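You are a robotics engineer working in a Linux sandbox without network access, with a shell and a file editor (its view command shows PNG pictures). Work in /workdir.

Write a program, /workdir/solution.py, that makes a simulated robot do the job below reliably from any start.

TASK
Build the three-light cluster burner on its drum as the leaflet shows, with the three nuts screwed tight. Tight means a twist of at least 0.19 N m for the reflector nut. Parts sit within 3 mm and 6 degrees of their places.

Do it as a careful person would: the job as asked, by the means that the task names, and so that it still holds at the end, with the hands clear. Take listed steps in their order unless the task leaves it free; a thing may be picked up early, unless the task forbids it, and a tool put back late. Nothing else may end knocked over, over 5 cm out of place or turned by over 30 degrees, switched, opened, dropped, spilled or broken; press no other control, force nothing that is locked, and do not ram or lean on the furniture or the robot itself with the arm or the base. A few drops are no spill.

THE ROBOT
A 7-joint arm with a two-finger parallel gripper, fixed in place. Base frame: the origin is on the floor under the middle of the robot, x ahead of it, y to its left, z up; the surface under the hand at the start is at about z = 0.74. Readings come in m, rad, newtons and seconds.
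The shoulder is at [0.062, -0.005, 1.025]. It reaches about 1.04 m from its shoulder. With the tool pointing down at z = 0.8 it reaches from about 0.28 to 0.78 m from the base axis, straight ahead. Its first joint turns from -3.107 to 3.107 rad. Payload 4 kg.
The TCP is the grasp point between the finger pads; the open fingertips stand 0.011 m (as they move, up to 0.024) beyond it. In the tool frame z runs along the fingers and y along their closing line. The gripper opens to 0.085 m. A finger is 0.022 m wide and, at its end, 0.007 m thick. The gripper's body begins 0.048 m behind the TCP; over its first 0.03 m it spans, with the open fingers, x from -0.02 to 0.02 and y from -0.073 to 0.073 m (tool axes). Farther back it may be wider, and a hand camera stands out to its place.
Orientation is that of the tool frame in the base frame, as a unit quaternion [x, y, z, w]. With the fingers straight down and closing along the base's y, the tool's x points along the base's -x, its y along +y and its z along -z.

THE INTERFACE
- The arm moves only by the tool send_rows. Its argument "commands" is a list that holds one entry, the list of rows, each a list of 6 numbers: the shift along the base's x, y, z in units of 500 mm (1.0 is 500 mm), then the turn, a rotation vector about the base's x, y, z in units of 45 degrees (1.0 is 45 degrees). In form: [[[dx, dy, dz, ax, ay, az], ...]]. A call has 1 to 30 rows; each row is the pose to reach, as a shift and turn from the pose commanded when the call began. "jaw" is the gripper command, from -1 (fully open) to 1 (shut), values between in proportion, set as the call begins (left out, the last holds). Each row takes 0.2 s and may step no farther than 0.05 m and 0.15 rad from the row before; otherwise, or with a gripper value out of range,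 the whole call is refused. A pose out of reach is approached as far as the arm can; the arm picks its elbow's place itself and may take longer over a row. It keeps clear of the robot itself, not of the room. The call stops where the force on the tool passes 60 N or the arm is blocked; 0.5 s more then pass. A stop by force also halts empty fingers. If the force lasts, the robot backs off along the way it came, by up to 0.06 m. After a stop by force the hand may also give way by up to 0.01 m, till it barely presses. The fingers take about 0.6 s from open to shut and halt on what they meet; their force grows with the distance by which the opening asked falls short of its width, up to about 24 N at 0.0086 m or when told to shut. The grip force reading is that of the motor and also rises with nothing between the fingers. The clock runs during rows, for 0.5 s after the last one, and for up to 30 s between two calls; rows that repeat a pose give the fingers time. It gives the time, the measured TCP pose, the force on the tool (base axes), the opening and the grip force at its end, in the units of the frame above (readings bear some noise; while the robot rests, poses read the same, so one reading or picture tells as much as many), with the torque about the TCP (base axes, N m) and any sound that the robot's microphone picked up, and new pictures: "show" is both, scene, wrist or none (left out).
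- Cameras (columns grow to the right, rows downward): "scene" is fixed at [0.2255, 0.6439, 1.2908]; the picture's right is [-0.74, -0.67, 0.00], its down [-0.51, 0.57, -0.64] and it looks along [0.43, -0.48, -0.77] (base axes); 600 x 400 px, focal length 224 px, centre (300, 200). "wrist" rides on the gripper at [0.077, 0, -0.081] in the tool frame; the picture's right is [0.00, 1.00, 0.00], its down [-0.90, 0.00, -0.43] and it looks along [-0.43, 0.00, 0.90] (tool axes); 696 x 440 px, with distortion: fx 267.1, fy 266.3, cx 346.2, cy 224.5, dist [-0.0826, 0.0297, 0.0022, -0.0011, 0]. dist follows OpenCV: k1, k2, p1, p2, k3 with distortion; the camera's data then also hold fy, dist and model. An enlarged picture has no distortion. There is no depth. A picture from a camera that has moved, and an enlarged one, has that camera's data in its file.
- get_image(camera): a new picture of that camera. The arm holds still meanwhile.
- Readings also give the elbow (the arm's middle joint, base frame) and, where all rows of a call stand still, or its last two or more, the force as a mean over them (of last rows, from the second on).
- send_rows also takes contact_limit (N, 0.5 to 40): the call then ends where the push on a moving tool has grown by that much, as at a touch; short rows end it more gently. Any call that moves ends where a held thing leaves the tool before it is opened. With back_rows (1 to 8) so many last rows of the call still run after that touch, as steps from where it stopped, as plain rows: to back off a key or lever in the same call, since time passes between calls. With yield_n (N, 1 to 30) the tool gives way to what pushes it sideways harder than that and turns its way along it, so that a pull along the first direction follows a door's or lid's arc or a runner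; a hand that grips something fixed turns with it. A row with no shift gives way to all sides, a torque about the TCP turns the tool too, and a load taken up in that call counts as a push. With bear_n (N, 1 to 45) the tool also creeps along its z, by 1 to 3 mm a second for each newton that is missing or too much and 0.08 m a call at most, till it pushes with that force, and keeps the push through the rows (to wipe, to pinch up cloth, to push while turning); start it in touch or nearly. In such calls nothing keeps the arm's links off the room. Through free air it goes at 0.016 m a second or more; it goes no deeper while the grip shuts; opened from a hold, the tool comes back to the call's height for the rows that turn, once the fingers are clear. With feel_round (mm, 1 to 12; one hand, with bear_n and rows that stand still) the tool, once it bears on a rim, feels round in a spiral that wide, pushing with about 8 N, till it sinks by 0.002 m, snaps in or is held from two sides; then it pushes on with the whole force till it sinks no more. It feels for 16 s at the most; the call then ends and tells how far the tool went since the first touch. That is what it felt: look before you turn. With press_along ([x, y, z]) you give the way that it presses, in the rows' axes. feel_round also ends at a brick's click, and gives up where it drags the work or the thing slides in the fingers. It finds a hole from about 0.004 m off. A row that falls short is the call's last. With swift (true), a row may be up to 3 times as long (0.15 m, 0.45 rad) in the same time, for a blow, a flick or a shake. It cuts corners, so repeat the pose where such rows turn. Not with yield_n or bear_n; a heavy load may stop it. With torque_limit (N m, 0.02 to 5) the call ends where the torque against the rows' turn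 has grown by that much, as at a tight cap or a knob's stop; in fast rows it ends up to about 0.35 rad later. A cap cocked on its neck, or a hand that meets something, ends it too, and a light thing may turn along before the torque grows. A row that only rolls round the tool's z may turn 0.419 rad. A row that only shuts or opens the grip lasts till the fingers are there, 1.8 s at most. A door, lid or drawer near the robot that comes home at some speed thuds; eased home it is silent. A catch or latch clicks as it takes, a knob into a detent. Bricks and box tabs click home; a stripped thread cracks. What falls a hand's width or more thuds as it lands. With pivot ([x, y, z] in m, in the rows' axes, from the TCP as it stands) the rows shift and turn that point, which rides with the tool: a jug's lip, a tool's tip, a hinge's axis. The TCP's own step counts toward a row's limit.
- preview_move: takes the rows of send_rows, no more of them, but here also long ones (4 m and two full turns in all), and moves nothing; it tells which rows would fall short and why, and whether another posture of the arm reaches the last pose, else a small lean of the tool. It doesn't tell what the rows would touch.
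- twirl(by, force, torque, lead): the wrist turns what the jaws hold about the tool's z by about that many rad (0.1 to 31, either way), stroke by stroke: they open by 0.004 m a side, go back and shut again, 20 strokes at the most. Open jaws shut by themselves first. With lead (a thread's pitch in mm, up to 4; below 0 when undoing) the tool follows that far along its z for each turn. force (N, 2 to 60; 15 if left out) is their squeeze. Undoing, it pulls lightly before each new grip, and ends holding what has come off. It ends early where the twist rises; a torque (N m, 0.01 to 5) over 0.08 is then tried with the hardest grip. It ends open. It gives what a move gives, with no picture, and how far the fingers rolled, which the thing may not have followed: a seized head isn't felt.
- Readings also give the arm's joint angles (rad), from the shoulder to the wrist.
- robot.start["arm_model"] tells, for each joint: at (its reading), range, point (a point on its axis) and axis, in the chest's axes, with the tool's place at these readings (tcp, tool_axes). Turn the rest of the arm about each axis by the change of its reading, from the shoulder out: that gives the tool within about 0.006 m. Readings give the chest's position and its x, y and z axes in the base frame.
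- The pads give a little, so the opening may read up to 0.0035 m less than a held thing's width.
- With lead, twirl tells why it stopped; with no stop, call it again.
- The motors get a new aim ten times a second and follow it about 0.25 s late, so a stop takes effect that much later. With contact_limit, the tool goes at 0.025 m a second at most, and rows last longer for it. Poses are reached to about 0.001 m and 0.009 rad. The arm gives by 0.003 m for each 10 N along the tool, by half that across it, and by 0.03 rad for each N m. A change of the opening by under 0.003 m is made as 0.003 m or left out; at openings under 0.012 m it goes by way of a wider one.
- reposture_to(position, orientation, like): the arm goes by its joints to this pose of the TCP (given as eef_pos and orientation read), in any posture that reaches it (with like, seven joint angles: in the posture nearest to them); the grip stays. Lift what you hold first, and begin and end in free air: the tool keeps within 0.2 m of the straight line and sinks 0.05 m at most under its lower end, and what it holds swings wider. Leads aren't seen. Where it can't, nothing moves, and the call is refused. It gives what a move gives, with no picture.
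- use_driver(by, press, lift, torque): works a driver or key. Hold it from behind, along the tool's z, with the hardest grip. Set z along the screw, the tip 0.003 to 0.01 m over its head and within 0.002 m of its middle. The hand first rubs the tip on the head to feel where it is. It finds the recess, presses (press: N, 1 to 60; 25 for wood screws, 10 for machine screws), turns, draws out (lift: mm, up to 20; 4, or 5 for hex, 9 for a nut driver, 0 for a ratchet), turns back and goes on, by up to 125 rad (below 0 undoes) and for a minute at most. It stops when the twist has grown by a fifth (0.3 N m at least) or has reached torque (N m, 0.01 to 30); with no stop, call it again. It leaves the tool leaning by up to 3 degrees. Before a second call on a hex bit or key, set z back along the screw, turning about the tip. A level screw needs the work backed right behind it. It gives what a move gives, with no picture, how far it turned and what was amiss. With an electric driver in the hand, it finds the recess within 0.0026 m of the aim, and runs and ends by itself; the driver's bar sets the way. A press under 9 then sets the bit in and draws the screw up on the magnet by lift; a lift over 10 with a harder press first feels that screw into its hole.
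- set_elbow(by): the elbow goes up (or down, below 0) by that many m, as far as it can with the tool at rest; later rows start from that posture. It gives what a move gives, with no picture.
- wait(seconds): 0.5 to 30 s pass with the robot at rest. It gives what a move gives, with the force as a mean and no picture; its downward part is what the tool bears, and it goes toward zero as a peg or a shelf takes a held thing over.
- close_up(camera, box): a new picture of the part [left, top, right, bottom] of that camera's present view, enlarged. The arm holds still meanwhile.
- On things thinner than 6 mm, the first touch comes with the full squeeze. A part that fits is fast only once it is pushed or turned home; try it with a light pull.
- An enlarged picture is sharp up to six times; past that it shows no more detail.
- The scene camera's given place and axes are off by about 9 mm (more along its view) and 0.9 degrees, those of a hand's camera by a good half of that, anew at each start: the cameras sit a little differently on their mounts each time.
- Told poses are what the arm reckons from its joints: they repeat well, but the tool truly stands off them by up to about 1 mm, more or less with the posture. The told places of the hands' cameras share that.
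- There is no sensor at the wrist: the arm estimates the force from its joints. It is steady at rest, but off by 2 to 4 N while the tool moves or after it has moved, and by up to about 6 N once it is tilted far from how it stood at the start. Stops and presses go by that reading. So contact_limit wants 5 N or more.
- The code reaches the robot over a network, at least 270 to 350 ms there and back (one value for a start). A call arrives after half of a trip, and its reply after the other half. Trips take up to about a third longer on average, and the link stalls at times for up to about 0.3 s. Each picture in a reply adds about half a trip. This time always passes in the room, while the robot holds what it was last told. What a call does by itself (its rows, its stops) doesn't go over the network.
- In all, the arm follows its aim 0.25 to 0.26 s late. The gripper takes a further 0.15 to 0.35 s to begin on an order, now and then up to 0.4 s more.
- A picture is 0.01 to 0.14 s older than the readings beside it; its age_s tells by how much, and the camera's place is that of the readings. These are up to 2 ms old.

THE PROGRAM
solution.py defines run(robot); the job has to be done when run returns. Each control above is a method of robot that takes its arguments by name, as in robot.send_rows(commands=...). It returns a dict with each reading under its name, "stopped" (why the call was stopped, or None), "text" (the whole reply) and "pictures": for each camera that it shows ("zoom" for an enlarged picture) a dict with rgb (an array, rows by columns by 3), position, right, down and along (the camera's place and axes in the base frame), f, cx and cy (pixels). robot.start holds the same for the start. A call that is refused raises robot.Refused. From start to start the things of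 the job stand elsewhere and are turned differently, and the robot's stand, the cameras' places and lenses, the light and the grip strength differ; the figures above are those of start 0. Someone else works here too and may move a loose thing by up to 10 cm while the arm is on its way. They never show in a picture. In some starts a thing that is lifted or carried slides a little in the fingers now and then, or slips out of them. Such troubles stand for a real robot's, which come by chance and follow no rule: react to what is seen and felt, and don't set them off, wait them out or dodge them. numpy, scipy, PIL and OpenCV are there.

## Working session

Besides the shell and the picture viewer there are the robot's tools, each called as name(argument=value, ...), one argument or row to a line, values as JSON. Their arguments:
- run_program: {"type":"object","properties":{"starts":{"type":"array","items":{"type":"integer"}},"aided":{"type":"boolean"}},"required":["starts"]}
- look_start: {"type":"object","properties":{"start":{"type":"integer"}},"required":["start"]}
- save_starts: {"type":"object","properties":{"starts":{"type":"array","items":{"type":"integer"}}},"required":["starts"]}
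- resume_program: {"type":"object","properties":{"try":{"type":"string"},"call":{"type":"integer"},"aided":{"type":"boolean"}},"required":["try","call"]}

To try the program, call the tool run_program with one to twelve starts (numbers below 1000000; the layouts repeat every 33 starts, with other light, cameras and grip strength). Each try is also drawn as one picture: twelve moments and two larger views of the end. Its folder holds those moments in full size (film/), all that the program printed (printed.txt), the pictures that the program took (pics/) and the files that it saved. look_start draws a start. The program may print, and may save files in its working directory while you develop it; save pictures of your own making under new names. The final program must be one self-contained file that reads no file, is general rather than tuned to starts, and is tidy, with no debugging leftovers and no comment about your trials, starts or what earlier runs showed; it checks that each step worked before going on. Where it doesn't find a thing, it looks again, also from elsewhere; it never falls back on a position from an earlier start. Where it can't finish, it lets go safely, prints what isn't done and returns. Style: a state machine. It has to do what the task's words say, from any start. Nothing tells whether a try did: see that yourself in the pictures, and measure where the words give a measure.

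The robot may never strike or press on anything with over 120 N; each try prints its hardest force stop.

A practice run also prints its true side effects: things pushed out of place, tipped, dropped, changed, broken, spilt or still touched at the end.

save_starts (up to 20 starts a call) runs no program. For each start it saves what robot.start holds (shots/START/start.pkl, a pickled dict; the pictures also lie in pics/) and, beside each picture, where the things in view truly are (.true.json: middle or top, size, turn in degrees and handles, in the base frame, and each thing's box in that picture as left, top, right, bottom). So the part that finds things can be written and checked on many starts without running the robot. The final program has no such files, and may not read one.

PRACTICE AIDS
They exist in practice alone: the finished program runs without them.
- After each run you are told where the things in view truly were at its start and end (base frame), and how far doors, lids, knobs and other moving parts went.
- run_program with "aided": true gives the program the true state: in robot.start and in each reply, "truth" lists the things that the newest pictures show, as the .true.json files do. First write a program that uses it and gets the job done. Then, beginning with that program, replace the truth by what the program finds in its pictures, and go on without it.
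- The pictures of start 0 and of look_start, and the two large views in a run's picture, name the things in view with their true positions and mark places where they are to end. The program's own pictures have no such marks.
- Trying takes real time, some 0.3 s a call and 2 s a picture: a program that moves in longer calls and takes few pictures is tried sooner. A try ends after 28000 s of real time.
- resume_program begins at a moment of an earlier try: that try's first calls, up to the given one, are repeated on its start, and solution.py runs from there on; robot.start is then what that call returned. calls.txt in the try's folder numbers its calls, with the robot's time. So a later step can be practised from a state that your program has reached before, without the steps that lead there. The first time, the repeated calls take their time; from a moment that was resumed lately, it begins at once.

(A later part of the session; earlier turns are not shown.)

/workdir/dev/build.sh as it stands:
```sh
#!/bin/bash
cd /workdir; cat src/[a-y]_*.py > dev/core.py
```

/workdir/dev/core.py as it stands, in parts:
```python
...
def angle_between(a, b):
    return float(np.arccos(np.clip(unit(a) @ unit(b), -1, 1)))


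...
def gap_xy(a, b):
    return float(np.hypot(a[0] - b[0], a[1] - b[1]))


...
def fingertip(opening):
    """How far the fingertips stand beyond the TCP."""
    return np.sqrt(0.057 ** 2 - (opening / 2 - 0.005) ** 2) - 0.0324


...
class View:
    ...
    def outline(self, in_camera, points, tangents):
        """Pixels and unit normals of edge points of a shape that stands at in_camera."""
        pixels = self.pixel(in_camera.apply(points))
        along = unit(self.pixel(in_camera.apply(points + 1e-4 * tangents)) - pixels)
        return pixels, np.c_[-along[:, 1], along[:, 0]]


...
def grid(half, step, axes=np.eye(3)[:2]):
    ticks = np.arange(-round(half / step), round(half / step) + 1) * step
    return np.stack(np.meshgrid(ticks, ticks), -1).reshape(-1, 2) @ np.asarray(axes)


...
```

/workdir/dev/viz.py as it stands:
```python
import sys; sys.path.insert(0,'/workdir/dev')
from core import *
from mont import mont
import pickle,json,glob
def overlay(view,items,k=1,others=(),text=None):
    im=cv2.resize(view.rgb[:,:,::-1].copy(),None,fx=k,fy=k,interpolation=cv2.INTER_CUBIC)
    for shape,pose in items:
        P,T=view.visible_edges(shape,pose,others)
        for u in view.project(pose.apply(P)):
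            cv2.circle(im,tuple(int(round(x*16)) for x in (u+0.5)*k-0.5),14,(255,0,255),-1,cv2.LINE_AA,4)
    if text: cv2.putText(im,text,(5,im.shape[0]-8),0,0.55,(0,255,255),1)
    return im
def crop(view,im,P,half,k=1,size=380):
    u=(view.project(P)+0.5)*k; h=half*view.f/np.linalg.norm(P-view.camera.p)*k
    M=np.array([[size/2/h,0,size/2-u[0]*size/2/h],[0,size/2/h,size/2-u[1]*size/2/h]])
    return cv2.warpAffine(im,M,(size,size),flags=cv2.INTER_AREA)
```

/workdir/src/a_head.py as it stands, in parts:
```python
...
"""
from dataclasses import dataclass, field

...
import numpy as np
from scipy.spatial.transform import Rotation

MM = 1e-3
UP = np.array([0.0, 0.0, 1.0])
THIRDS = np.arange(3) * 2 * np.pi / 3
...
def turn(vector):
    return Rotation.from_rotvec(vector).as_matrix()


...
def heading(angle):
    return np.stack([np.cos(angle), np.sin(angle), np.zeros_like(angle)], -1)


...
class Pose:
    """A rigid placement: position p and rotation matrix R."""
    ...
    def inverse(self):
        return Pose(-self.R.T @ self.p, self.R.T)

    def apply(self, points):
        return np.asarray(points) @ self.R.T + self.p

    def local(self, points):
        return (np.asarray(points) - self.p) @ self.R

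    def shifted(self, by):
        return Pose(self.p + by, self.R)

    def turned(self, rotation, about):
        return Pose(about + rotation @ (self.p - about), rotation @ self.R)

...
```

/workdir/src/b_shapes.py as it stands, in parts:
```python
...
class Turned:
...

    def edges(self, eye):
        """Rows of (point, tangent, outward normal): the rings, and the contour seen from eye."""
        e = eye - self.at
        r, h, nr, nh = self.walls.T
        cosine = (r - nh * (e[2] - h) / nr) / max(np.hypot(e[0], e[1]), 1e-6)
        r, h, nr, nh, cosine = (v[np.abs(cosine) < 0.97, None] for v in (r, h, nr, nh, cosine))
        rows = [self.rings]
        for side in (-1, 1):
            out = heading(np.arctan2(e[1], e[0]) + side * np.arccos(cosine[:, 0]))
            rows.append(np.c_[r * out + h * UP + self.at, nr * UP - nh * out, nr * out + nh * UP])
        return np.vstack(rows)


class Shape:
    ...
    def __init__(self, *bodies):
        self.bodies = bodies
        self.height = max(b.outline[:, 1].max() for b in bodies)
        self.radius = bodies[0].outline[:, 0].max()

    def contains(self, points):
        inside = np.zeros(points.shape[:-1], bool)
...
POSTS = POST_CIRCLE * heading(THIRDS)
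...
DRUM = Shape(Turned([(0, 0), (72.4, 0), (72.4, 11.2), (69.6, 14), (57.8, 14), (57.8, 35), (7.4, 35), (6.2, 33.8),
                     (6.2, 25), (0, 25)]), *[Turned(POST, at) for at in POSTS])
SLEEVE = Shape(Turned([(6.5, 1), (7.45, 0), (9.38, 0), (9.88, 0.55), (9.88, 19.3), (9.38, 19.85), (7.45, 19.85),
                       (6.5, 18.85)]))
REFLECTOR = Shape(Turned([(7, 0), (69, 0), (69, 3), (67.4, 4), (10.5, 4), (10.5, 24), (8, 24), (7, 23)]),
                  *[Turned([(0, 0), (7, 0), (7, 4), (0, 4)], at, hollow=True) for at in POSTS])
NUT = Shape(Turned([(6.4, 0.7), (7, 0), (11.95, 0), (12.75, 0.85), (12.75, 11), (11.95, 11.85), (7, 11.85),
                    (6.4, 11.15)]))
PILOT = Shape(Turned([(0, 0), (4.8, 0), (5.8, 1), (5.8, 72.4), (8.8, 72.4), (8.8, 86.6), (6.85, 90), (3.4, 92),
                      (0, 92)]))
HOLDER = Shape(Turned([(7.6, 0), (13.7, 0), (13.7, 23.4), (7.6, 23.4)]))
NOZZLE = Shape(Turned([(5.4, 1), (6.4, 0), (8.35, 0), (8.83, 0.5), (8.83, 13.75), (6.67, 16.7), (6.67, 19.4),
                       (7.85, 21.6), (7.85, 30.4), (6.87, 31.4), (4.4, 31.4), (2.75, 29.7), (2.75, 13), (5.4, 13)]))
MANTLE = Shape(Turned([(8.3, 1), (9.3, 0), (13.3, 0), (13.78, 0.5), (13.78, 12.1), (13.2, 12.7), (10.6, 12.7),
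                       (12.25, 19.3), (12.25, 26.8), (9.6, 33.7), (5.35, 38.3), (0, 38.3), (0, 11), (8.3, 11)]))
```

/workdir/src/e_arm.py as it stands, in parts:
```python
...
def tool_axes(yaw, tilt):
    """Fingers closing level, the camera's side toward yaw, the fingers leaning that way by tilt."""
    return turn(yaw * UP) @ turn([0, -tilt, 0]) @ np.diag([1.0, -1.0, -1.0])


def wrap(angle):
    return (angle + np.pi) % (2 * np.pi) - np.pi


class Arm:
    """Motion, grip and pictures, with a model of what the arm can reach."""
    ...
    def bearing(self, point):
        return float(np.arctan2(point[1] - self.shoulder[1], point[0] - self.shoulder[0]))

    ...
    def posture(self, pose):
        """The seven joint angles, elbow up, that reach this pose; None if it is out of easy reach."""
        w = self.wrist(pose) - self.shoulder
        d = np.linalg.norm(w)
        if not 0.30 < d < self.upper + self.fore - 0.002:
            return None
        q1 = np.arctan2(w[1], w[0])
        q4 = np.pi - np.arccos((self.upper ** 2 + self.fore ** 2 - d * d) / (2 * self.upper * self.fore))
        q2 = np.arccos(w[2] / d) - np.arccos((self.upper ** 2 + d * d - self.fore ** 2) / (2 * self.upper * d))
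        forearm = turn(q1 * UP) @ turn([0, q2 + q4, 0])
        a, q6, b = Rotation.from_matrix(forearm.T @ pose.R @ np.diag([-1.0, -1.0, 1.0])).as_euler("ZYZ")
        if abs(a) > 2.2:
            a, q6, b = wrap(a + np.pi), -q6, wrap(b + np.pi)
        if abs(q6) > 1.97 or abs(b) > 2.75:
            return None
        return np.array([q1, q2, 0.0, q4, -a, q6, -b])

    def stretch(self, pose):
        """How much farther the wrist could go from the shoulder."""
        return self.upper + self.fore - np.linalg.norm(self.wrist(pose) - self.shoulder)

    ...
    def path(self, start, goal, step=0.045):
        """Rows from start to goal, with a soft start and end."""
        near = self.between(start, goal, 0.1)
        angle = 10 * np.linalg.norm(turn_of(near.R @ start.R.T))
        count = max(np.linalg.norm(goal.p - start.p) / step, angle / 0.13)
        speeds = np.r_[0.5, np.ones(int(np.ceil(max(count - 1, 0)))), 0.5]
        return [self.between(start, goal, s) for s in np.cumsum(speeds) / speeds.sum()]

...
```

View /workdir/tmp/s.png

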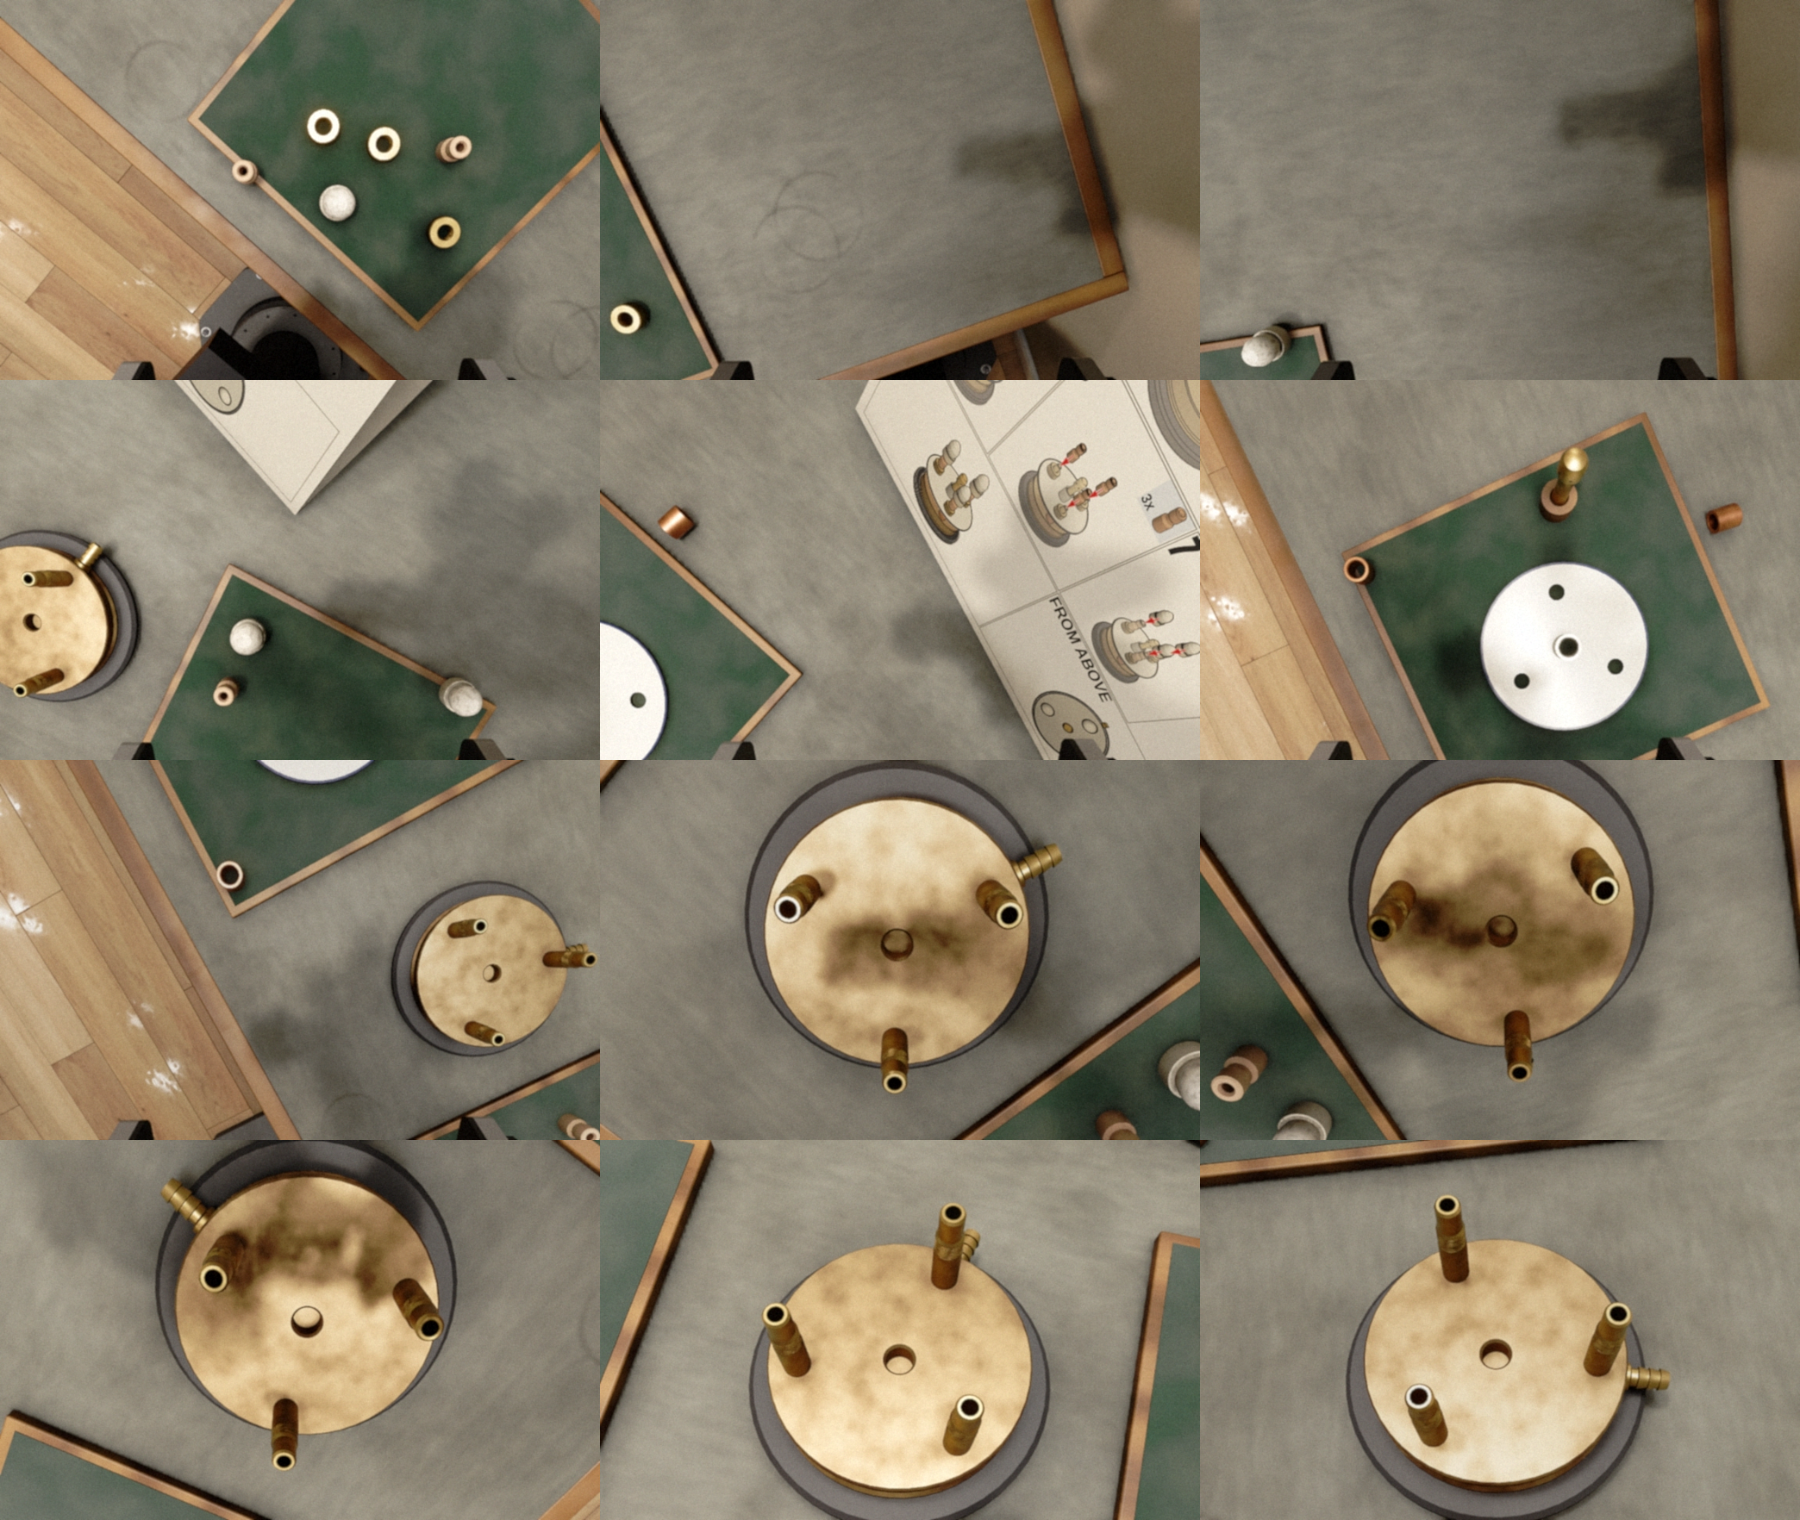

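```bash
cd /workdir && sed -i 's/^from scipy.spatial.transform import Rotation/from scipy.spatial import ConvexHull\nfrom scipy.spatial.transform import Rotation/' src/a_head.py && python3 - <<'E'
import re
p='/workdir/src/b_shapes.py'; s=open(p).read()
s=s.replace('''        self.radius = bodies[0].outline[:, 0].max()
''','''        self.radius = bodies[0].outline[:, 0].max()
        self.slices = np.vstack([b.slices() for b in bodies if not b.hollow])
''')
s=s.replace('''    def edges(self, eye):
        """Rows of (point, tangent''','''    def slices(self):
        """Rows of (point on the axis, radius) that cover the body."""
        rows = np.flatnonzero(self.solid.any(1))
        bands = np.array_split(rows, len(rows) // 70 + 1)
        return np.array([[*self.at + band[-1] * self.GRID * MM * UP,
                          np.flatnonzero(self.solid[band].any(0))[-1] * self.GRID * MM] for band in bands])

    def edges(self, eye):
        """Rows of (point, tangent''')
open(p,'w').write(s)
p='/workdir/src/e_arm.py'; s=open(p).read()
s=s.replace("if not 0.30 < d <","if not 0.255 < d <")
open(p,'w').write(s)
E
cat > src/d_world.py <<'E'
# ---------------------------------------------------------------- what stands on the table

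BOARD_HEIGHT = 0.010


@dataclass(eq=False)
class Kind:
    """A sort of part. Heights are along its own axis, or over the drum's foot for seat and entry."""
    name: str
    shape: Shape
    width: float            # across the band that is gripped
    band: tuple             # the stretch of its axis that the fingers may touch
    seat: float = 0.0       # where its foot ends
    entry: float = 0.0      # where its foot first meets what it goes on
    on_posts: bool = True
    either_way: bool = False


SLEEVES = Kind("spacer sleeve", SLEEVE, 0.020, (0.0, 0.020), 0.035, 0.081, either_way=True)
REFLECTORS = Kind("reflector", REFLECTOR, 0.021, (0.004, 0.024), 0.055, 0.081, on_posts=False)
NUTS = Kind("nut", NUT, 0.026, (0.0, 0.012), 0.059, 0.081, either_way=True)
PILOTS = Kind("pilot tube", PILOT, 0.018, (0.067, 0.087), 0.025, 0.079, on_posts=False)
NOZZLES = Kind("nozzle", NOZZLE, 0.018, (0.0, 0.030), 0.071, 0.081)
MANTLES = Kind("mantle", MANTLE, 0.028, (0.0, 0.013), 0.092, 0.103)
HOLDERS = Kind("holder", HOLDER, 0.028, (0.0, 0.023))
ORDER = (SLEEVES, REFLECTORS, NUTS, PILOTS, NOZZLES, MANTLES)


@dataclass(eq=False)
class Thing:
    kind: Kind
    pose: Pose
    score: float = 1.0
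    tries: int = 0

    @property
    def middle(self):
        return self.pose.apply(UP * self.kind.shape.height / 2)

    @property
    def upright(self):
        return self.pose.axis[2] > 0.99


@dataclass(eq=False)
class Seat:
    kind: Kind
    offset: np.ndarray
    filled: bool = False
    tries: int = 0


@dataclass
class Board:
    pose: Pose
    half: np.ndarray

    def outside(self, points):
        """How far the points lie outside its outline; below zero within."""
        return (np.abs(self.pose.local(points)[..., :2]) - self.half).max(-1)

    def corners(self):
        return self.pose.apply([[x * self.half[0], y * self.half[1], 0] for x in (-1, 1) for y in (-1, 1)])


def columns(shape, pose):
    """Rows of (x, y, top, radius): upright cylinders that cover the shape."""
    points, radii = pose.apply(shape.slices[:, :3]), shape.slices[:, 3]
    return np.c_[points[:, :2], points[:, 2] + radii * np.hypot(*pose.axis[:2]), radii]


@dataclass
class World:
    table: float = 0.74
    drum: Pose = None
    boards: list = field(default_factory=list)
    loose: list = field(default_factory=list)
    seats: list = field(default_factory=lambda: [
        Seat(kind, place + kind.seat * UP) for kind in ORDER for place in (POSTS if kind.on_posts else [0 * UP])])

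    def seated(self, seat):
        return self.drum @ Pose(seat.offset)

    def burner(self):
        """The drum and what is on it, as (shape, pose)."""
        return [(DRUM, self.drum)] + [(s.kind.shape, self.seated(s)) for s in self.seats if s.filled]

    def level(self, point):
        return self.table + BOARD_HEIGHT * any(board.outside(point) < 0 for board in self.boards)


class Obstacles:
    """Everything that the hand must keep off, as seen from above.

    The room beyond the things of the job is unknown, so it counts as a slope that rises away from them.
    """

    def __init__(self, world, without=None):
        items = world.burner() + [(t.kind.shape, t.pose) for t in world.loose if t is not without]
        self.columns = np.vstack([columns(*item) for item in items])
        self.world = world
        known = [self.columns[:, :2], [[0, -0.15], [0, 0.15]]] + [b.corners()[:, :2] for b in world.boards]
        self.edges = ConvexHull(np.vstack(known + [t.pose.p[:2] for t in world.loose])).equations

    def gaps(self, points):
        """How far each point is beside and above each thing, as two arrays."""
        c = self.columns
        beside = [np.hypot(points[:, :1] - c[:, 0], points[:, 1:2] - c[:, 1]) - c[:, 3]]
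        beside += [board.outside(points)[:, None] for board in self.world.boards]
        tops = np.r_[c[:, 2], [self.world.table + BOARD_HEIGHT] * len(self.world.boards)]
        return np.hstack(beside), points[:, 2:] - tops

    def clearance(self, points):
        height = points[:, 2] - self.world.table
        beyond = (points[:, :2] @ self.edges[:, :2].T + self.edges[:, 2]).max(1)
        return float(min(np.maximum(*self.gaps(points)).min(), height.min(), (0.05 + 0.6 * height - beyond).min()))

    def lift(self, points, beside_by, above_by):
        """How far the points must rise to pass above whatever they are not well beside."""
        beside, above = self.gaps(points)
        lowest = min(above[beside < beside_by].min(initial=1.0), points[:, 2].min() - self.world.table)
        return max(float(above_by - lowest), 0.0)


E
cat > src/f_plan.py <<'E'
# ---------------------------------------------------------------- grasps and placings

PAD = 0.011             # half the width of a finger pad
PAD_MARGIN = 0.0022     # how far the pads stay above a part's foot
LEANS = np.radians([-38, 62])
HOVER = 0.06


def box_points(xs, ys, zs, step):
    """Points on the surface of a box."""
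    ticks = [np.linspace(a, b, int(np.ceil(abs(b - a) / step)) + 1) for a, b in (xs, ys, zs)]
    points = np.stack(np.meshgrid(*ticks), -1).reshape(-1, 3)
    return points[np.any((points == points.min(0)) | (points == points.max(0)), 1)]


HAND_BODY = MM * np.vstack([box_points((-19, 19), (-77, 77), (-100, -66), 16),
                            box_points((-46, 46), (-46, 46), (-310, -104), 46),
                            box_points((60, 106), (-24, 24), (-126, -82), 16),
                            box_points((-62, -30), (-22, 22), (-120, -82), 22)])


def hand_points(*openings):
    """Points on the hand, in the tool's frame, with the fingers at each of these openings."""
    parts = [HAND_BODY]
    for opening in openings:
        y, z = opening / 2 / MM, fingertip(opening) / MM
        finger = MM * np.vstack([box_points((-11, 11), (y, y + 7), (z - 6, z), 7.5),
                                 box_points((-11, 11), (y + 12, y + 13), (z - 36, z - 7), 10),
                                 box_points((-15, 15), (y + 14, y + 33), (z - 56, z - 38), 12),
                                 box_points((-18, 18), (y + 34, y + 48), (z - 80, z - 58), 14)])
        parts += [finger, finger * [1, -1, 1]]
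    return np.vstack(parts)


def part_points(shape):
    """Points round a part, in its own frame."""
    ring = heading(np.linspace(0, 2 * np.pi, 20 if shape.radius > 0.03 else 8, endpoint=False))
    return np.vstack([[*s[:2], h] + s[3] * ring for s, h in zip(shape.slices, np.r_[0, shape.slices[1:, 2]])])


def lean_of(held):
    """How far the tool leans when the part that it holds stands upright."""
    return float(np.arctan2(held.axis[0], -held.axis[2]))


def flipped(thing):
    return thing.pose.turned(turn(np.pi * thing.pose.R[:, 0]), thing.middle)


@dataclass
class Grasp:
    pose: Pose
    held: Pose      # the part in the tool's frame
    opening: float
    cost: float


class Planner:
    """Chooses how to take a part and how to hold the hand when it is put down."""

    def __init__(self, arm, world):
        self.arm, self.world = arm, world

    def strain(self, pose, rise):
        """What the pose costs the arm, which must also get there from rise above; inf if it cannot."""
        postures = [self.arm.posture(q) for q in (pose, pose.shifted(rise * UP))]
        if postures[0] is None or postures[1] is None:
            return np.inf
        short = max(0.02 - self.arm.stretch(pose.shifted(rise * UP)), 0)
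        return 0.15 * abs(postures[0][6]) + 0.3 * np.hypot(*pose.axis[:2]) + 25 * short

    @staticmethod
    def crowding(obstacles, points, floor):
        """What nearness to other things costs; the floor on which the part stands does not count."""
        if obstacles.clearance(points) < 0.0008:
            return np.inf
        high = points[points[:, 2] > floor + 0.012]
        low = points[points[:, 2] <= floor + 0.012] + 0.008 * UP
        return 2.0 * max(1 - obstacles.clearance(np.vstack([high, low])) / 0.010, 0) ** 2

    @staticmethod
    def fits(kind, lean):
        """Whether a part held with this lean can be put on its seat."""
        if kind is NUTS:
            return abs(lean) < np.radians(5)
        if kind is PILOTS and np.radians(27) < lean < np.radians(52):
            return False    # its head would hide its foot from the camera
        return LEANS[0] <= lean <= LEANS[1]

    def grasps(self, thing, obstacles, square=True):
        """Ways to take the thing, the easiest first. Square ones close at right angles to its axis."""
        kind, axis = thing.kind, thing.pose.axis
        yaws = self.arm.bearing(thing.middle) + np.radians(np.arange(-150, 151, 15))
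        if square and not thing.upright:
            yaws = np.arctan2(axis[1], axis[0]) + np.array([0, np.pi])
        aligned = [] if thing.upright else [s * np.arccos(abs(axis[2])) for s in (-1, 1)]
        tilts = [t for t in [*np.radians(np.r_[-36:0:4, 0:63:3]), *aligned] if LEANS[0] - 0.1 < t < LEANS[1]]
        poses = [thing.pose] + [flipped(thing)] * (kind.either_way and axis[2] < 0.3)
        found = []
        for part, yaw, tilt in itertools.product(poses, yaws, tilts):
            R = tool_axes(yaw, tilt)
            lean = lean_of(Pose(R=R.T @ part.R))
            height = kind.band[0] + PAD_MARGIN + PAD * (abs(np.cos(lean)) + abs(np.sin(lean)))
            if not (square and LEANS[0] <= lean <= LEANS[1]):
                height = np.mean(kind.band)
            pose = Pose(part.apply(height * UP) - (fingertip(kind.width) - PAD) * R[:, 2], R)
            found.append((self.strain(pose, HOVER), pose, part))
        across = kind.width if square else np.hypot(kind.width, kind.band[1] - kind.band[0])
        for strain, pose, part in sorted((f for f in found if f[0] < np.inf), key=lambda f: f[0]):
            for opening, tightness in ((across + 0.014, 0), (across + 0.007, 0.4)):
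                points = hand_points(opening, kind.width)
                raised = pose.shifted(UP * self.floor_lift(pose.apply(points)))
                held = raised.inverse() @ part
                touch = self.touch(kind, held)
                cost = strain + tightness + self.crowding(obstacles, raised.apply(points), thing.pose.p[2])
                if cost < np.inf and touch > 0.005:
                    yield strain, Grasp(raised, held, opening, cost + 60 * max(0.010 - touch, 0))

    def floor_lift(self, points):
        floor = np.full(len(points), self.world.table)
        for board in self.world.boards:
            floor[board.outside(points) < 0.001] = self.world.table + BOARD_HEIGHT
        return max(float((floor + 0.0018 - points[:, 2]).max()), 0.0)

    @staticmethod
    def touch(kind, held):
        """How long a stretch of the part's band lies between the pads."""
        line = held.apply(np.arange(*kind.band, 0.0005)[:, None] * UP)
        return 0.0005 * np.sum((np.abs(line[:, 0]) < PAD) & (line[:, 2] < fingertip(kind.width)))

    def placing(self, kind, held, target, obstacles, rise, yaws=None):
        """The best (cost, tool pose) that brings the held part to the target, turned as it may be."""
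        if yaws is None:
            yaws = THIRDS if kind is REFLECTORS else np.radians(np.arange(0, 360, 12))
        points = hand_points(kind.width + 0.008)
        poses = [Pose(target.p, turn(yaw * UP) @ target.R) @ held.inverse() for yaw in yaws]
        best = (np.inf, None)
        for strain, pose in sorted(((self.strain(q, rise), q) for q in poses), key=lambda o: o[0]):
            if strain >= best[0]:
                break
            cost = strain + self.crowding(obstacles, pose.apply(points), target.p[2] + kind.band[0])
            best = min(best, (cost, pose), key=lambda o: o[0])
        return best

    def seating(self, seat, held, obstacles):
        if not self.fits(seat.kind, lean_of(held)):
            return np.inf, None
        rise = seat.kind.entry - seat.kind.seat + 0.004
        return self.placing(seat.kind, held, self.world.seated(seat), obstacles, rise)

    def choose(self, thing, seat):
        """The best grasp that takes the thing to its seat; failing that, one that gets it to a better start."""
        obstacles = Obstacles(self.world, without=thing)
        leans = {}

        def onward(grasp):
            key = (round(lean_of(grasp.held), 2), round(grasp.held.R[1, 0], 2) * (thing.kind is REFLECTORS))
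            if key not in leans:
                leans[key] = self.seating(seat, grasp.held, obstacles)[0]
            if leans[key] < np.inf:
                return leans[key]
            stands = thing.kind is not PILOTS and LEANS[0] <= lean_of(grasp.held) <= LEANS[1]
            return 4.0 if stands else 8.0

        best = None
        for square in (True, False)[:1 if thing.upright else 2]:
            for strain, grasp in self.grasps(thing, obstacles, square):
                grasp.cost += onward(grasp) if square else 9.0
                if best is None or grasp.cost < best.cost:
                    best = grasp
                if strain > best.cost or best.cost > 9:
                    break
            if best is not None:
                break
        return best

    def parking(self, kind, held, tool):
        """A pose that puts the held part on a free spot of a board: standing if it can, else lying as it is."""
        obstacles = Obstacles(self.world)
        stands = kind is not PILOTS and abs(held.axis[1]) < 0.2 and LEANS[0] <= lean_of(held) <= LEANS[1]
        spots = np.vstack([b.pose.apply(grid(b.half.min() - kind.shape.radius - 0.025, 0.025))
                           for b in self.world.boards])
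        room = obstacles.gaps(spots)[0][:, :len(obstacles.columns)].min(1) - kind.shape.radius
        reach = np.hypot(*(spots - self.arm.shoulder)[:, :2].T)
        rating = np.minimum(room, 0.07) - 0.3 * np.abs(reach - 0.44)
        for i in [i for i in np.argsort(-rating) if room[i] > 0.02][:12]:
            spot = np.r_[spots[i, :2], self.world.table + BOARD_HEIGHT]
            if stands:
                cost, pose = self.placing(kind, held, Pose(spot), obstacles, HOVER)
            else:
                R = (tool @ held).R
                R = turn((self.arm.bearing(spot) - np.arctan2(R[1, 2], R[0, 2])) * UP) @ R
                target = Pose(spot - R[:, 2] * kind.shape.height / 2, R)
                target.p[2] += spot[2] - target.apply(part_points(kind.shape))[:, 2].min()
                yaws = np.radians(np.arange(-30, 31, 15))
                cost, pose = self.placing(kind, held, target, obstacles, HOVER, yaws)
                if pose is None:
                    cost, pose = self.placing(kind, held, target, obstacles, HOVER)
            if pose is not None:
                return pose
        return None


E
sed -i 's/^from dataclasses import dataclass, field/import itertools\nfrom dataclasses import dataclass, field/' src/a_head.py
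cat > dev/truth.py <<'E'
import sys; sys.path.insert(0,'/workdir/dev')
from viz import *
NAMES={'spacer sleeve':SLEEVES,'enamel reflector':REFLECTORS,'reflector nut':NUTS,'pilot tube':PILOTS,'clay nozzle':NOZZLES,'round mantle':MANTLES}
def thing_of(t):
    k=NAMES[t['name']]; yaw=np.radians(t['yaw']); tilt=np.radians(t.get('tilt',0))
    R=turn(yaw*UP)@turn([tilt,0,0])
    if k is REFLECTORS: R=turn((yaw+np.pi/2)*UP)
    c=np.array(t['centre'],float)
    p=c-R[:,2]*k.shape.height/2
    if abs(tilt)<0.02: p[2]=t['foot_top_z'][0]
    return Thing(k,Pose(p,R))
def world_of(T):
    w=World()
    for t in T:
        if t['name']=='cluster drum':
            a=np.radians(t['yaw']+90); w.drum=Pose(np.r_[t['centre'][:2],0.74]-0.0035*heading(a),turn(a*UP))
        elif 'board' in t['name']:
            w.boards.append(Board(Pose(np.r_[t['centre'][:2],0.75],turn(np.radians(t['yaw'])*UP)),np.array(t['size'][:2])/2))
        elif t['name'] in NAMES:
            w.loose.append(thing_of(t))
            if t['name']=='pilot tube': w.loose.append(Thing(HOLDERS,Pose(w.loose[-1].pose.p)))
    return w
def survey_truth(n):
    D=pickle.load(open(f'/workdir/runs/009_start{n}/survey.pkl','rb')); T={}
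    for d in D:
        for t in d[3] or []: T[(t['name'],tuple(np.round(t['centre'],2)))]=t
    return list(T.values())
def shot_truth(n):
    T=json.load(open(f'/workdir/shots/{n}/pics/000_scene.true.json'))
    T=T if isinstance(T,list) else T['things']
    if sum('board' in t['name'] for t in T)<2:
        S=[t['centre'] for t in T if t['name'] in('pilot tube','enamel reflector','spacer sleeve') and t['foot_top_z'][0]>0.745]
        N=[t['centre'] for t in T if t['name'] in('reflector nut','clay nozzle','round mantle') and t['foot_top_z'][0]>0.745]
        have=[t for t in T if 'board' in t['name']]
        for G in (S,N):
            c=(np.min(G,0)+np.max(G,0))/2
            if not any(abs(h['centre'][1]-c[1])<0.2 for h in have): T.append(dict(name='board',centre=list(c),size=[.27,.28,.01],yaw=-90))
    return T
class Fake:
    def __init__(s,n): s.start=pickle.load(open(f'/workdir/shots/{n}/start.pkl','rb'))
E
cat > dev/p1.py <<'E'
from truth import *
import time
def desc(arm,q): 
    if q is None: return 'None'
    yaw=np.arctan2(q.R[0,1],-q.R[1,1]); return '%+4.0f/%+3.0f'%(np.degrees(wrap(yaw-arm.bearing(q.p))),np.degrees(np.arcsin(q.R[2,0])))
for n in map(int,sys.argv[1:]):
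    w=world_of(survey_truth(n) if glob.glob(f'/workdir/runs/009_start{n}') else shot_truth(n)); arm=Arm(Fake(n)); P=Planner(arm,w); t0=time.time(); out=[]
    for seat in w.seats:
        for step in range(4):
            C=[(P.choose(t,seat),t) for t in w.loose if t.kind is seat.kind]
            C=[c for c in C if c[0]]
            if not C: out.append(f'{seat.kind.name}: NO GRASP'); break
            g,t=min(C,key=lambda c:c[0].cost); w.loose.remove(t)
            c,q=P.seating(seat,g.held,Obstacles(w))
            if q is not None:
                if g.cost>2 or step: out.append(f'{seat.kind.name} {desc(arm,g.pose)}>{desc(arm,q)} {g.cost:.1f}')
                seat.filled=True; break
            q=P.parking(t.kind,g.held,g.pose); out.append(f'{seat.kind.name} {desc(arm,g.pose)} PARK {desc(arm,q)}')
            if q is None: break
            t.pose=q@g.held; w.loose.append(t)
        else: out.append('LOOP')
    print(n,'%.0fs'%(time.time()-t0),' | '.join(out),flush=True)
E
dev/build.sh && cd dev && python3 p1.py $(seq 0 32)
```

```text
Traceback (most recent call last):
  File "/workdir/dev/p1.py", line 10, in <module>
    C=[(P.choose(t,seat),t) for t in w.loose if t.kind is seat.kind]
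        ~~~~~~~~^^^^^^^^
  File "/workdir/dev/core.py", line 786, in choose
    for strain, grasp in self.grasps(thing, obstacles, square):
                         ~~~~~~~~~~~^^^^^^^^^^^^^^^^^^^^^^^^^^
  File "/workdir/dev/core.py", line 717, in grasps
    poses = [thing.pose] + [flipped(thing)] * (kind.either_way and axis[2] < 0.3)
                           ~~~~~~~~~~~~~~~~~^~~~~~~~~~~~~~~~~~~~~~~~~~~~~~~~~~~~~
TypeError: can't multiply sequence by non-int of type 'numpy.bool'
```

```bash
cd /workdir && sed -i 's/poses = \[thing.pose\] + \[flipped(thing)\] \* (kind.either_way and axis\[2\] < 0.3)/poses = [thing.pose, flipped(thing)] if kind.either_way and axis[2] < 0.3 else [thing.pose]/' src/f_plan.py && dev/build.sh && cd dev && timeout 570 python3 p1.py $(seq 0 32)
```

```text
0 9s mantle   -6/ +0 PARK +150/ +0 | mantle  -28/-36> +79/+60 0.9
1 6s 
2 12s 
3 7s 
4 13s 
5 7s 
6 7s 
7 6s 
8 8s 
9 8s 
10 9s 
11 6s mantle  +29/ +0 PARK +150/ -0 | mantle  -28/-36> +81/+60 0.8
12 9s 
13 8s 
14 8s 
15 8s 
16 9s 
17 10s 
18 10s 
19 9s mantle  +80/ +0 PARK   +0/ +0 | mantle   +0/-36> -14/+60 0.4
20 10s 
21 9s 
22 8s 
23 8s 
24 9s spacer sleeve   +0/+48 PARK  -96/+48 | spacer sleeve  +24/-32> -21/+58 0.5
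25 9s 
26 12s 
27 7s spacer sleeve: NO GRASP
28 8s spacer sleeve: NO GRASP
29 8s 
30 9s nut  -76/ +0 PARK  -99/+42 | nut   +0/ +0>  +1/ -0 0.1
31 8s mantle  +50/ +0 PARK +150/ +0 | mantle  -28/-36> +92/+60 0.9
32 6s 
```

```bash
cd /workdir/dev && cat > p2.py <<'E'
from truth import *
for n in (11,20,26,27,28):
    w=world_of(survey_truth(n) if glob.glob(f'/workdir/runs/009_start{n}') else shot_truth(n)); arm=Arm(Fake(n)); P=Planner(arm,w)
    pil=[t for t in w.loose if t.kind is PILOTS][0]
    for t in w.loose:
        if t.kind is SLEEVES and gap_xy(t.pose.p,pil.pose.p)<0.12:
            b=arm.bearing(t.pose.p); d=pil.pose.p-t.pose.p
            print(n,'rho %.3f'%gap_xy(t.pose.p,arm.shoulder),'pilot at radial %.0f lateral %.0f'%(1e3*d@heading(b),1e3*d@heading(b+np.pi/2)))
            O=Obstacles(w,t)
            for side in range(-60,61,10):
                row=[]
                for tilt in range(30,76,5):
                    R=tool_axes(b+np.radians(side),np.radians(tilt)); l=np.radians(tilt)
                    pose=Pose(t.pose.p+UP*(PAD_MARGIN+PAD*(np.cos(l)+np.sin(l)))-(0.013)*R[:,2],R)
                    pts=pose.apply(hand_points(0.027)); hi=pts[pts[:,2]>0.762]
                    row.append('%4.0f'%(1e3*O.clearance(hi)) if arm.posture(pose) is not None else '   .')
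                if any(r!='   .' for r in row): print('   %+3d'%side,''.join(row))
E
python3 p2.py
```

```text
11 rho 0.909 pilot at radial 15 lateral -36
   -40    .   .   .   .   .   6   6   6   5 -16
   -30    .   .   .   2   2   2   2   3   3   1
   -20    .   .  -0  -0  -0  -0   0   1   1   2
   -10    .  -2  -2  -1  -0  -0  -0   0  -4  -4
    +0    .  -3  -2  -1  -0  -0  -0  -0  -3  -4
   +10    .  -2  -2  -2  -2  -2  -2  -2  -3  -4
   +20    .   .  -1  -1  -1  -1  -1  -1  -1  -1
   +30    .   .   .  -5  -2  -2  -2  -2  -2  -6
   +40    .   .   .   .   .  -7  -4  -2  -2  -2
20 rho 0.901 pilot at radial 29 lateral -32
   -40    .   .   .   .  12  12  12  13  12   1
   -30    .   .  12  12  12  12  12  13   7   1
   -20    .  10   9   9   9  10  10  10   7   3
   -10    .   6   6   6   6   6   7   7   8   3
    +0    .   4   4   4   4   4   5   5   5  -1
   +10    .   2   2   3   3   3   4   5   5   5
   +20    .   1   1   1   1   2   2   2   3   2
   +30    .   .   2   2   2   2   2   2   2   2
   +40    .   .   .   .   3   3   3   3   3   3
26 rho 0.914 pilot at radial 45 lateral 16
   -40    .   .   .   .   .   .   7   8   7  -0
   -30    .   .   .   8   8   9   9   9   8   3
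   -20    .   .  10  10  10  10   9   9   1   1
   -10    .  12  12  12  12  11  11   7   1  -2
    +0    .  12  12  12  12  12  12   9   5  -2
   +10    .  12  12  12   7   6   4   4   5  -0
   +20    .   .  12  12   7  -3   1  -5   0  -1
   +30    .   .   .  12   7  -3   1  -5   1  -3
   +40    .   .   .   .   .   .   1  -7  -1  -1
27 rho 0.971 pilot at radial -26 lateral -26
   -20    .   .   .   .   .  -6  -6  -6  -5  -6
   -10    .   .   .   .  -5  -6  -8  -9  -7  -7
    +0    .   .   .   .  -9  -8  -8  -9  -9  -7
   +10    .   .   .   .  -3  -3  -6  -8  -8  -6
   +20    .   .   .   .   .  -1  -2  -2  -2  -2
28 rho 0.958 pilot at radial -67 lateral 29
   -30    .   .   .   .   .   .   .  -2  -2  -3
   -20    .   .   .   .  -5  -4  -4  -5  -5  -4
   -10    .   .   .   .  -7  -6  -7  -6  -7  -7
    +0    .   .   .  -6  -6  -6  -6  -6  -7  -4
   +10    .   .   .   .  -2  -3  -2  -2  -4  -6
   +20    .   .   .   .  -5  -6  -6  -6  -8  -7
   +30    .   .   .   .   .   .   .  -6  -6  -6
```

```bash
cd /workdir && python3 - <<'E'
p='/workdir/src/f_plan.py'; s=open(p).read()
i=s.index('    def parking(')
s=s[:i]+'''    def blocker(self, thing, seat):
        """A neighbour that can be taken, and without which the thing could be taken too."""
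        near = [t for t in self.world.loose if t is not thing and t.kind is not HOLDERS]
        for other in sorted(near, key=lambda t: gap_xy(t.middle, thing.middle) - t.kind.shape.radius)[:3]:
            if self.choose(thing, seat, also_without=other) and self.choose(other):
                return other
        return None

    def parking(self, kind, held):
        """A pose that puts the held part on a free spot of a board: standing if it can, else lying head outward."""
        obstacles = Obstacles(self.world)
        spots = np.vstack([b.pose.apply(grid(b.half.min() - kind.shape.radius - 0.025, 0.025))
                           for b in self.world.boards])
        size = max(kind.shape.radius, kind.shape.height / 2)
        room = obstacles.gaps(spots)[0][:, :len(obstacles.columns)].min(1) - size
        rating = np.minimum(room, 0.07) - 0.3 * np.abs(np.hypot(*(spots - self.arm.shoulder)[:, :2].T) - 0.44)
        lean, hand = lean_of(held), hand_points(kind.width + 0.008)
        part, middle = held.apply(part_points(kind.shape)), held.apply(UP * kind.shape.height / 2)
        best = (np.inf, None)
        for i in [i for i in np.argsort(-rating) if room[i] > 0.015][:8]:
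            bearing = self.arm.bearing(spots[i])
            for tilt, side in itertools.product(lean + np.radians([0, -90, 90]), np.radians(np.arange(-150, 151, 15))):
                R = tool_axes(bearing + side, np.clip(wrap(tilt), *LEANS))
                axis = R @ held.axis
                stands = axis[2] > 0.99 and kind is not PILOTS
                if not stands and (abs(axis[2]) > 0.2 or kind is REFLECTORS):
                    continue
                pose = Pose(np.r_[(spots[i] - R @ middle)[:2], spots[i, 2] - (part @ R[2]).min()], R)
                pose = pose.shifted(UP * self.floor_lift(pose.apply(hand)))
                cost = self.strain(pose, HOVER) - 10 * (rating[i] - rating.max())
                cost += 0 if stands else 2 + angle_between(axis, heading(bearing))
                if cost < best[0]:
                    cost += self.crowding(obstacles, pose.apply(hand), spots[i, 2])
                    best = min(best, (cost, pose), key=lambda o: o[0])
        return best[1]


'''
s=s.replace('''    def placing(self, kind, held, target, obstacles, rise, yaws=None):
        """The best (cost, tool pose) that brings the held part to the target, turned as it may be."""
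        if yaws is None:
            yaws = THIRDS if kind is REFLECTORS else np.radians(np.arange(0, 360, 12))
        points''','''    def seating(self, seat, held, obstacles):
        """The best (cost, tool pose) that brings the held part to its seat, turned as it may be."""
        kind, target = seat.kind, self.world.seated(seat)
        if not self.fits(kind, lean_of(held)):
            return np.inf, None
        rise = kind.entry - kind.seat + 0.004
        yaws = THIRDS if kind is REFLECTORS else np.radians(np.arange(0, 360, 12))
        points''')
i=s.index('    def seating(self, seat, held, obstacles):\n        if not'); j=s.index('    def choose(')
s=s[:i]+s[j:]
i=s.index('    def choose('); j=s.index('    def blocker(')
s=s[:i]+'''    def choose(self, thing, seat=None, also_without=None):
        """The best grasp that takes the thing to its seat; failing that, one that gets it to a better start."""
        obstacles = Obstacles(self.world, without=(thing, also_without))
        seatings = {}

        def onward(grasp):
            lean = lean_of(grasp.held)
            key = round(lean, 2), round(grasp.held.R[1, 0], 2) * (thing.kind is REFLECTORS)
            if key not in seatings:
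                seatings[key] = self.seating(seat, grasp.held, obstacles)[0] if seat else np.inf
            if seatings[key] < np.inf:
                return seatings[key]
            if thing.kind is not PILOTS and LEANS[0] <= lean <= LEANS[1]:
                return 4.0
            lies = any(LEANS[0] <= wrap(lean + quarter) <= LEANS[1] for quarter in (-np.pi / 2, np.pi / 2))
            return 8.0 if lies else np.inf

        best = None
        for square in (True, False)[:1 if thing.upright else 2]:
            for strain, grasp in self.grasps(thing, obstacles, square):
                grasp.cost += onward(grasp) if square else 9.0
                if grasp.cost < (best.cost if best else np.inf):
                    best = grasp
                if best and strain > best.cost - (0 if seat and square else 4 * (best.cost // 4)):
                    break
            if best:
                break
        return best

'''+s[j:]
open(p,'w').write(s)
p='/workdir/src/d_world.py'; s=open(p).read()
s=s.replace("def __init__(self, world, without=None):","def __init__(self, world, without=()):").replace("if t is not without]","if t not in without]")
open(p,'w').write(s)
p='/workdir/dev/p1.py'; s=open(p).read()
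s=s.replace("""            if not C: out.append(f'{seat.kind.name}: NO GRASP'); break
""","""            if not C:
                t=[t for t in w.loose if t.kind is seat.kind][0]; b=P.blocker(t,seat)
                if b is None: out.append(f'{seat.kind.name}: NO GRASP'); break
                g=P.choose(b); w.loose.remove(b); q=P.parking(b.kind,g.held); out.append(f'blocker {b.kind.name} {desc(arm,g.pose)} PARK {desc(arm,q)}')
                b.pose=q@g.held; w.loose.append(b); continue
""").replace("P.parking(t.kind,g.held,g.pose)","P.parking(t.kind,g.held)").replace("if g.cost>2 or step","if g.cost>1.5 or step or not t.upright")
open(p,'w').write(s)
E
dev/build.sh && cd dev && (timeout 570 python3 p1.py $(seq 0 16) > ../tmp/a.txt 2>&1 & timeout 570 python3 p1.py $(seq 17 32) > ../tmp/b.txt 2>&1; wait; cat ../tmp/a.txt ../tmp/b.txt)
```

```text
0 10s mantle   -6/ +0 PARK +149/ -6 | mantle  -30/-36> -19/+54 0.5
1 6s spacer sleeve  +17/+57> +44/-33 1.0
2 12s 
3 8s 
4 13s 
5 7s 
6 7s 
7 6s 
8 9s mantle +129/-36> -24/+60 0.6
9 8s 
10 9s 
11 6s spacer sleeve  -30/+60> +23/+60 1.9 | mantle  +29/ +0 PARK -149/ -6 | mantle  +30/-32> +81/+58 0.8
12 9s 
13 8s spacer sleeve  -30/+45>  -6/+45 1.9
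14 8s 
15 8s 
16 9s 
17 13s 
18 10s 
19 10s mantle  +80/ +0 PARK   +0/ +6 | mantle   +0/-32> -14/+58 0.4
20 8s 
21 9s 
22 7s spacer sleeve +133/-36>+103/+54 1.7
23 8s spacer sleeve  +16/+60> +40/-30 0.6
24 8s spacer sleeve   -0/+60 PARK -121/+60 | spacer sleeve   -0/-32> -21/+58 0.5
25 9s 
26 12s 
27 7s spacer sleeve: NO GRASP | mantle +128/-36>  -3/+60 0.6
28 8s blocker pilot tube   +0/+54 PARK  +13/-36 | spacer sleeve   +0/+48>  -1/+48 0.6 | pilot tube  +14/-28>  -5/+62 0.6
29 8s 
30 9s nut  -76/ +0 PARK  -15/+42 | nut   +0/ +0>  +3/ -0 0.1
31 8s mantle  +50/ +0 PARK +149/ -6 | mantle  -30/-32> +92/+58 0.8
32 6s 
```

```bash
cd /workdir/dev && cat > p2.py <<'E'
from truth import *
for n in (27,):
    w=world_of(survey_truth(n)); arm=Arm(Fake(n)); P=Planner(arm,w)
    pil=[t for t in w.loose if t.kind is PILOTS][0]
    for t in w.loose:
        if t.kind is SLEEVES and gap_xy(t.pose.p,pil.pose.p)<0.06:
          for up in (0,0.003,0.006):
            b=arm.bearing(t.pose.p); d=pil.pose.p-t.pose.p
            print(n,up,'rho %.3f'%gap_xy(t.pose.p,arm.shoulder),'pilot at radial %.0f lateral %.0f'%(1e3*d@heading(b),1e3*d@heading(b+np.pi/2)))
            O=Obstacles(w,(t,pil))
            for side in range(-30,31,5):
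                row=[]
                for tilt in range(48,76,3):
                    R=tool_axes(b+np.radians(side),np.radians(tilt)); l=np.radians(tilt)
                    pose=Pose(t.pose.p+UP*(up+PAD_MARGIN+PAD*(np.cos(l)+np.sin(l)))-(0.013)*R[:,2],R)
                    pts=pose.apply(hand_points(0.027)); hi=pts[pts[:,2]>0.762]
                    row.append('%4.0f'%(1e3*O.clearance(hi)) if P.strain(pose,HOVER)<99 else '   .')
                if any(r!='   .' for r in row): print('   %+3d'%side,''.join(row))
E
python3 p2.py
```

```text
27 0 rho 0.971 pilot at radial -26 lateral -26
   -25    .   .   .   .   .  -3  -4  -5  -5  -5
   -20    .   .   .  -6  -6  -6  -6  -5  -6  -6
   -15    .   .  -6  -7  -8  -8  -8  -5  -6  -7
   -10    .  -5  -6  -7  -8  -9  -9  -7  -7  -7
    -5    .  -5  -6  -7  -8  -8  -8  -8 -10  -6
    +0   -4  -5  -6  -6  -6  -8  -9  -9 -10  -6
    +5    .  -4  -4  -4  -6  -8  -9 -10 -10  -6
   +10    .  -1  -2  -4  -6  -8  -8  -8  -8  -6
   +15    .   .  -2  -4  -5  -5  -5  -5  -5  -4
   +20    .   .   .  -2  -2  -2  -2  -2  -2  -2
   +25    .   .   .   .   .   1   1   1   1   1
27 0.003 rho 0.971 pilot at radial -26 lateral -26
   -25    .   .   .   .  -5  -5  -3  -4  -4  -4
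   -20    .   .   .  -5  -5  -6  -6  -6  -6  -6
   -15    .   .  -4  -4  -5  -6  -8  -8  -8  -8
   -10    .  -3  -3  -4  -5  -6  -8  -9  -8  -8
    -5    .  -2  -3  -4  -5  -6  -8  -8  -7  -9
    +0   -1  -2  -3  -4  -5  -6  -6  -8 -10  -9
    +5    .  -2  -3  -4  -4  -5  -6  -8 -10  -9
   +10    .  -1  -1  -1  -3  -5  -6  -8  -8  -8
   +15    .   .   1  -1  -3  -5  -5  -5  -5  -5
   +20    .   .   .  -1  -2  -2  -2  -2  -2  -2
   +25    .   .   .   .   1   1   1   1   1   1
27 0.006 rho 0.971 pilot at radial -26 lateral -26
   -25    .   .   .   .  -5  -5  -5  -4  -4  -4
   -20    .   .   .  -5  -5  -4  -5  -6  -6  -6
   -15    .  -4  -4  -4  -4  -3  -5  -6  -7  -8
   -10    .  -3  -3  -2  -2  -3  -5  -6  -7  -8
    -5   -1  -1  -1  -1  -2  -3  -5  -6  -7  -8
    +0    1   1   0  -1  -2  -3  -5  -6  -7  -9
    +5    2   1   0  -1  -2  -3  -3  -5  -7  -9
   +10    .   1   0  -1  -1  -2  -3  -5  -7  -7
   +15    .   1   1   1   0  -2  -3  -5  -5  -5
   +20    .   .   .   2   0  -2  -1  -2  -2  -2
   +25    .   .   .   .   2   1   1   1   1   1
```

```bash
cd /workdir && python3 - <<'E'
p='/workdir/src/f_plan.py'; s=open(p).read()
i=s.index("            for opening, tightness in"); j=s.index("    def floor_lift")
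s=s[:i]+'''            for play, rise in ((0.014, 0), (0.007, 0), (0.007, 0.004), (0.007, 0.008), (0.006, 0.011)):
                points = hand_points(across + play, kind.width)
                raised = pose.shifted(UP * max(self.floor_lift(pose.apply(points)), rise))
                held = raised.inverse() @ part
                touch = self.touch(kind, held)
                crowding = self.crowding(obstacles, raised.apply(points), thing.pose.p[2])
                if crowding < np.inf and touch > 0.005:
                    cost = strain + crowding + 60 * (0.014 - play) + 200 * max(0.010 - touch, 0) + 50 * rise
                    yield strain, Grasp(raised, held, across + play, cost)
                if crowding == 0:
                    break

'''+s[j:]
s=s.replace("box_points((-11, 11), (y + 12, y + 13), (z - 36, z - 7), 10)","box_points((-11, 11), (y, y + 13), (z - 36, z - 7), 7.5)")
s=s.replace("def hand_points(","@functools.cache\ndef hand_points(")
open(p,'w').write(s)
E
sed -i 's/^import itertools/import functools\nimport itertools/' src/a_head.py
dev/build.sh && cd dev && (timeout 570 python3 p1.py 11 13 20 26  > ../tmp/a.txt 2>&1 & timeout 570 python3 p1.py 27 28 30 24 > ../tmp/b.txt 2>&1; wait; cat ../tmp/a.txt ../tmp/b.txt)
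```

```text
11 8s spacer sleeve  -30/+60> +23/+60 1.9 | mantle  +29/ +0 PARK -149/ -6 | mantle  +30/-32> +81/+58 0.8
13 9s spacer sleeve  -30/+45>  -6/+45 2.2
20 12s 
26 12s 
27 9s blocker pilot tube   +0/+54 PARK  -28/-36 | spacer sleeve  +15/+54>  -1/+54 2.9 | pilot tube  -28/-28>  +3/+62 0.5 | mantle +128/-36>  -3/+60 0.6
28 9s blocker pilot tube   +0/+54 PARK  -27/-36 | spacer sleeve   +0/+48>  -1/+48 0.6 | pilot tube  -27/-28>  -5/+62 0.4
30 14s nut  -76/ +0 PARK  -15/+42 | nut   +0/ +0>  +3/ -0 0.1
24 12s spacer sleeve   -0/+60 PARK -121/+60 | spacer sleeve   -0/-32> -21/+58 0.5
```

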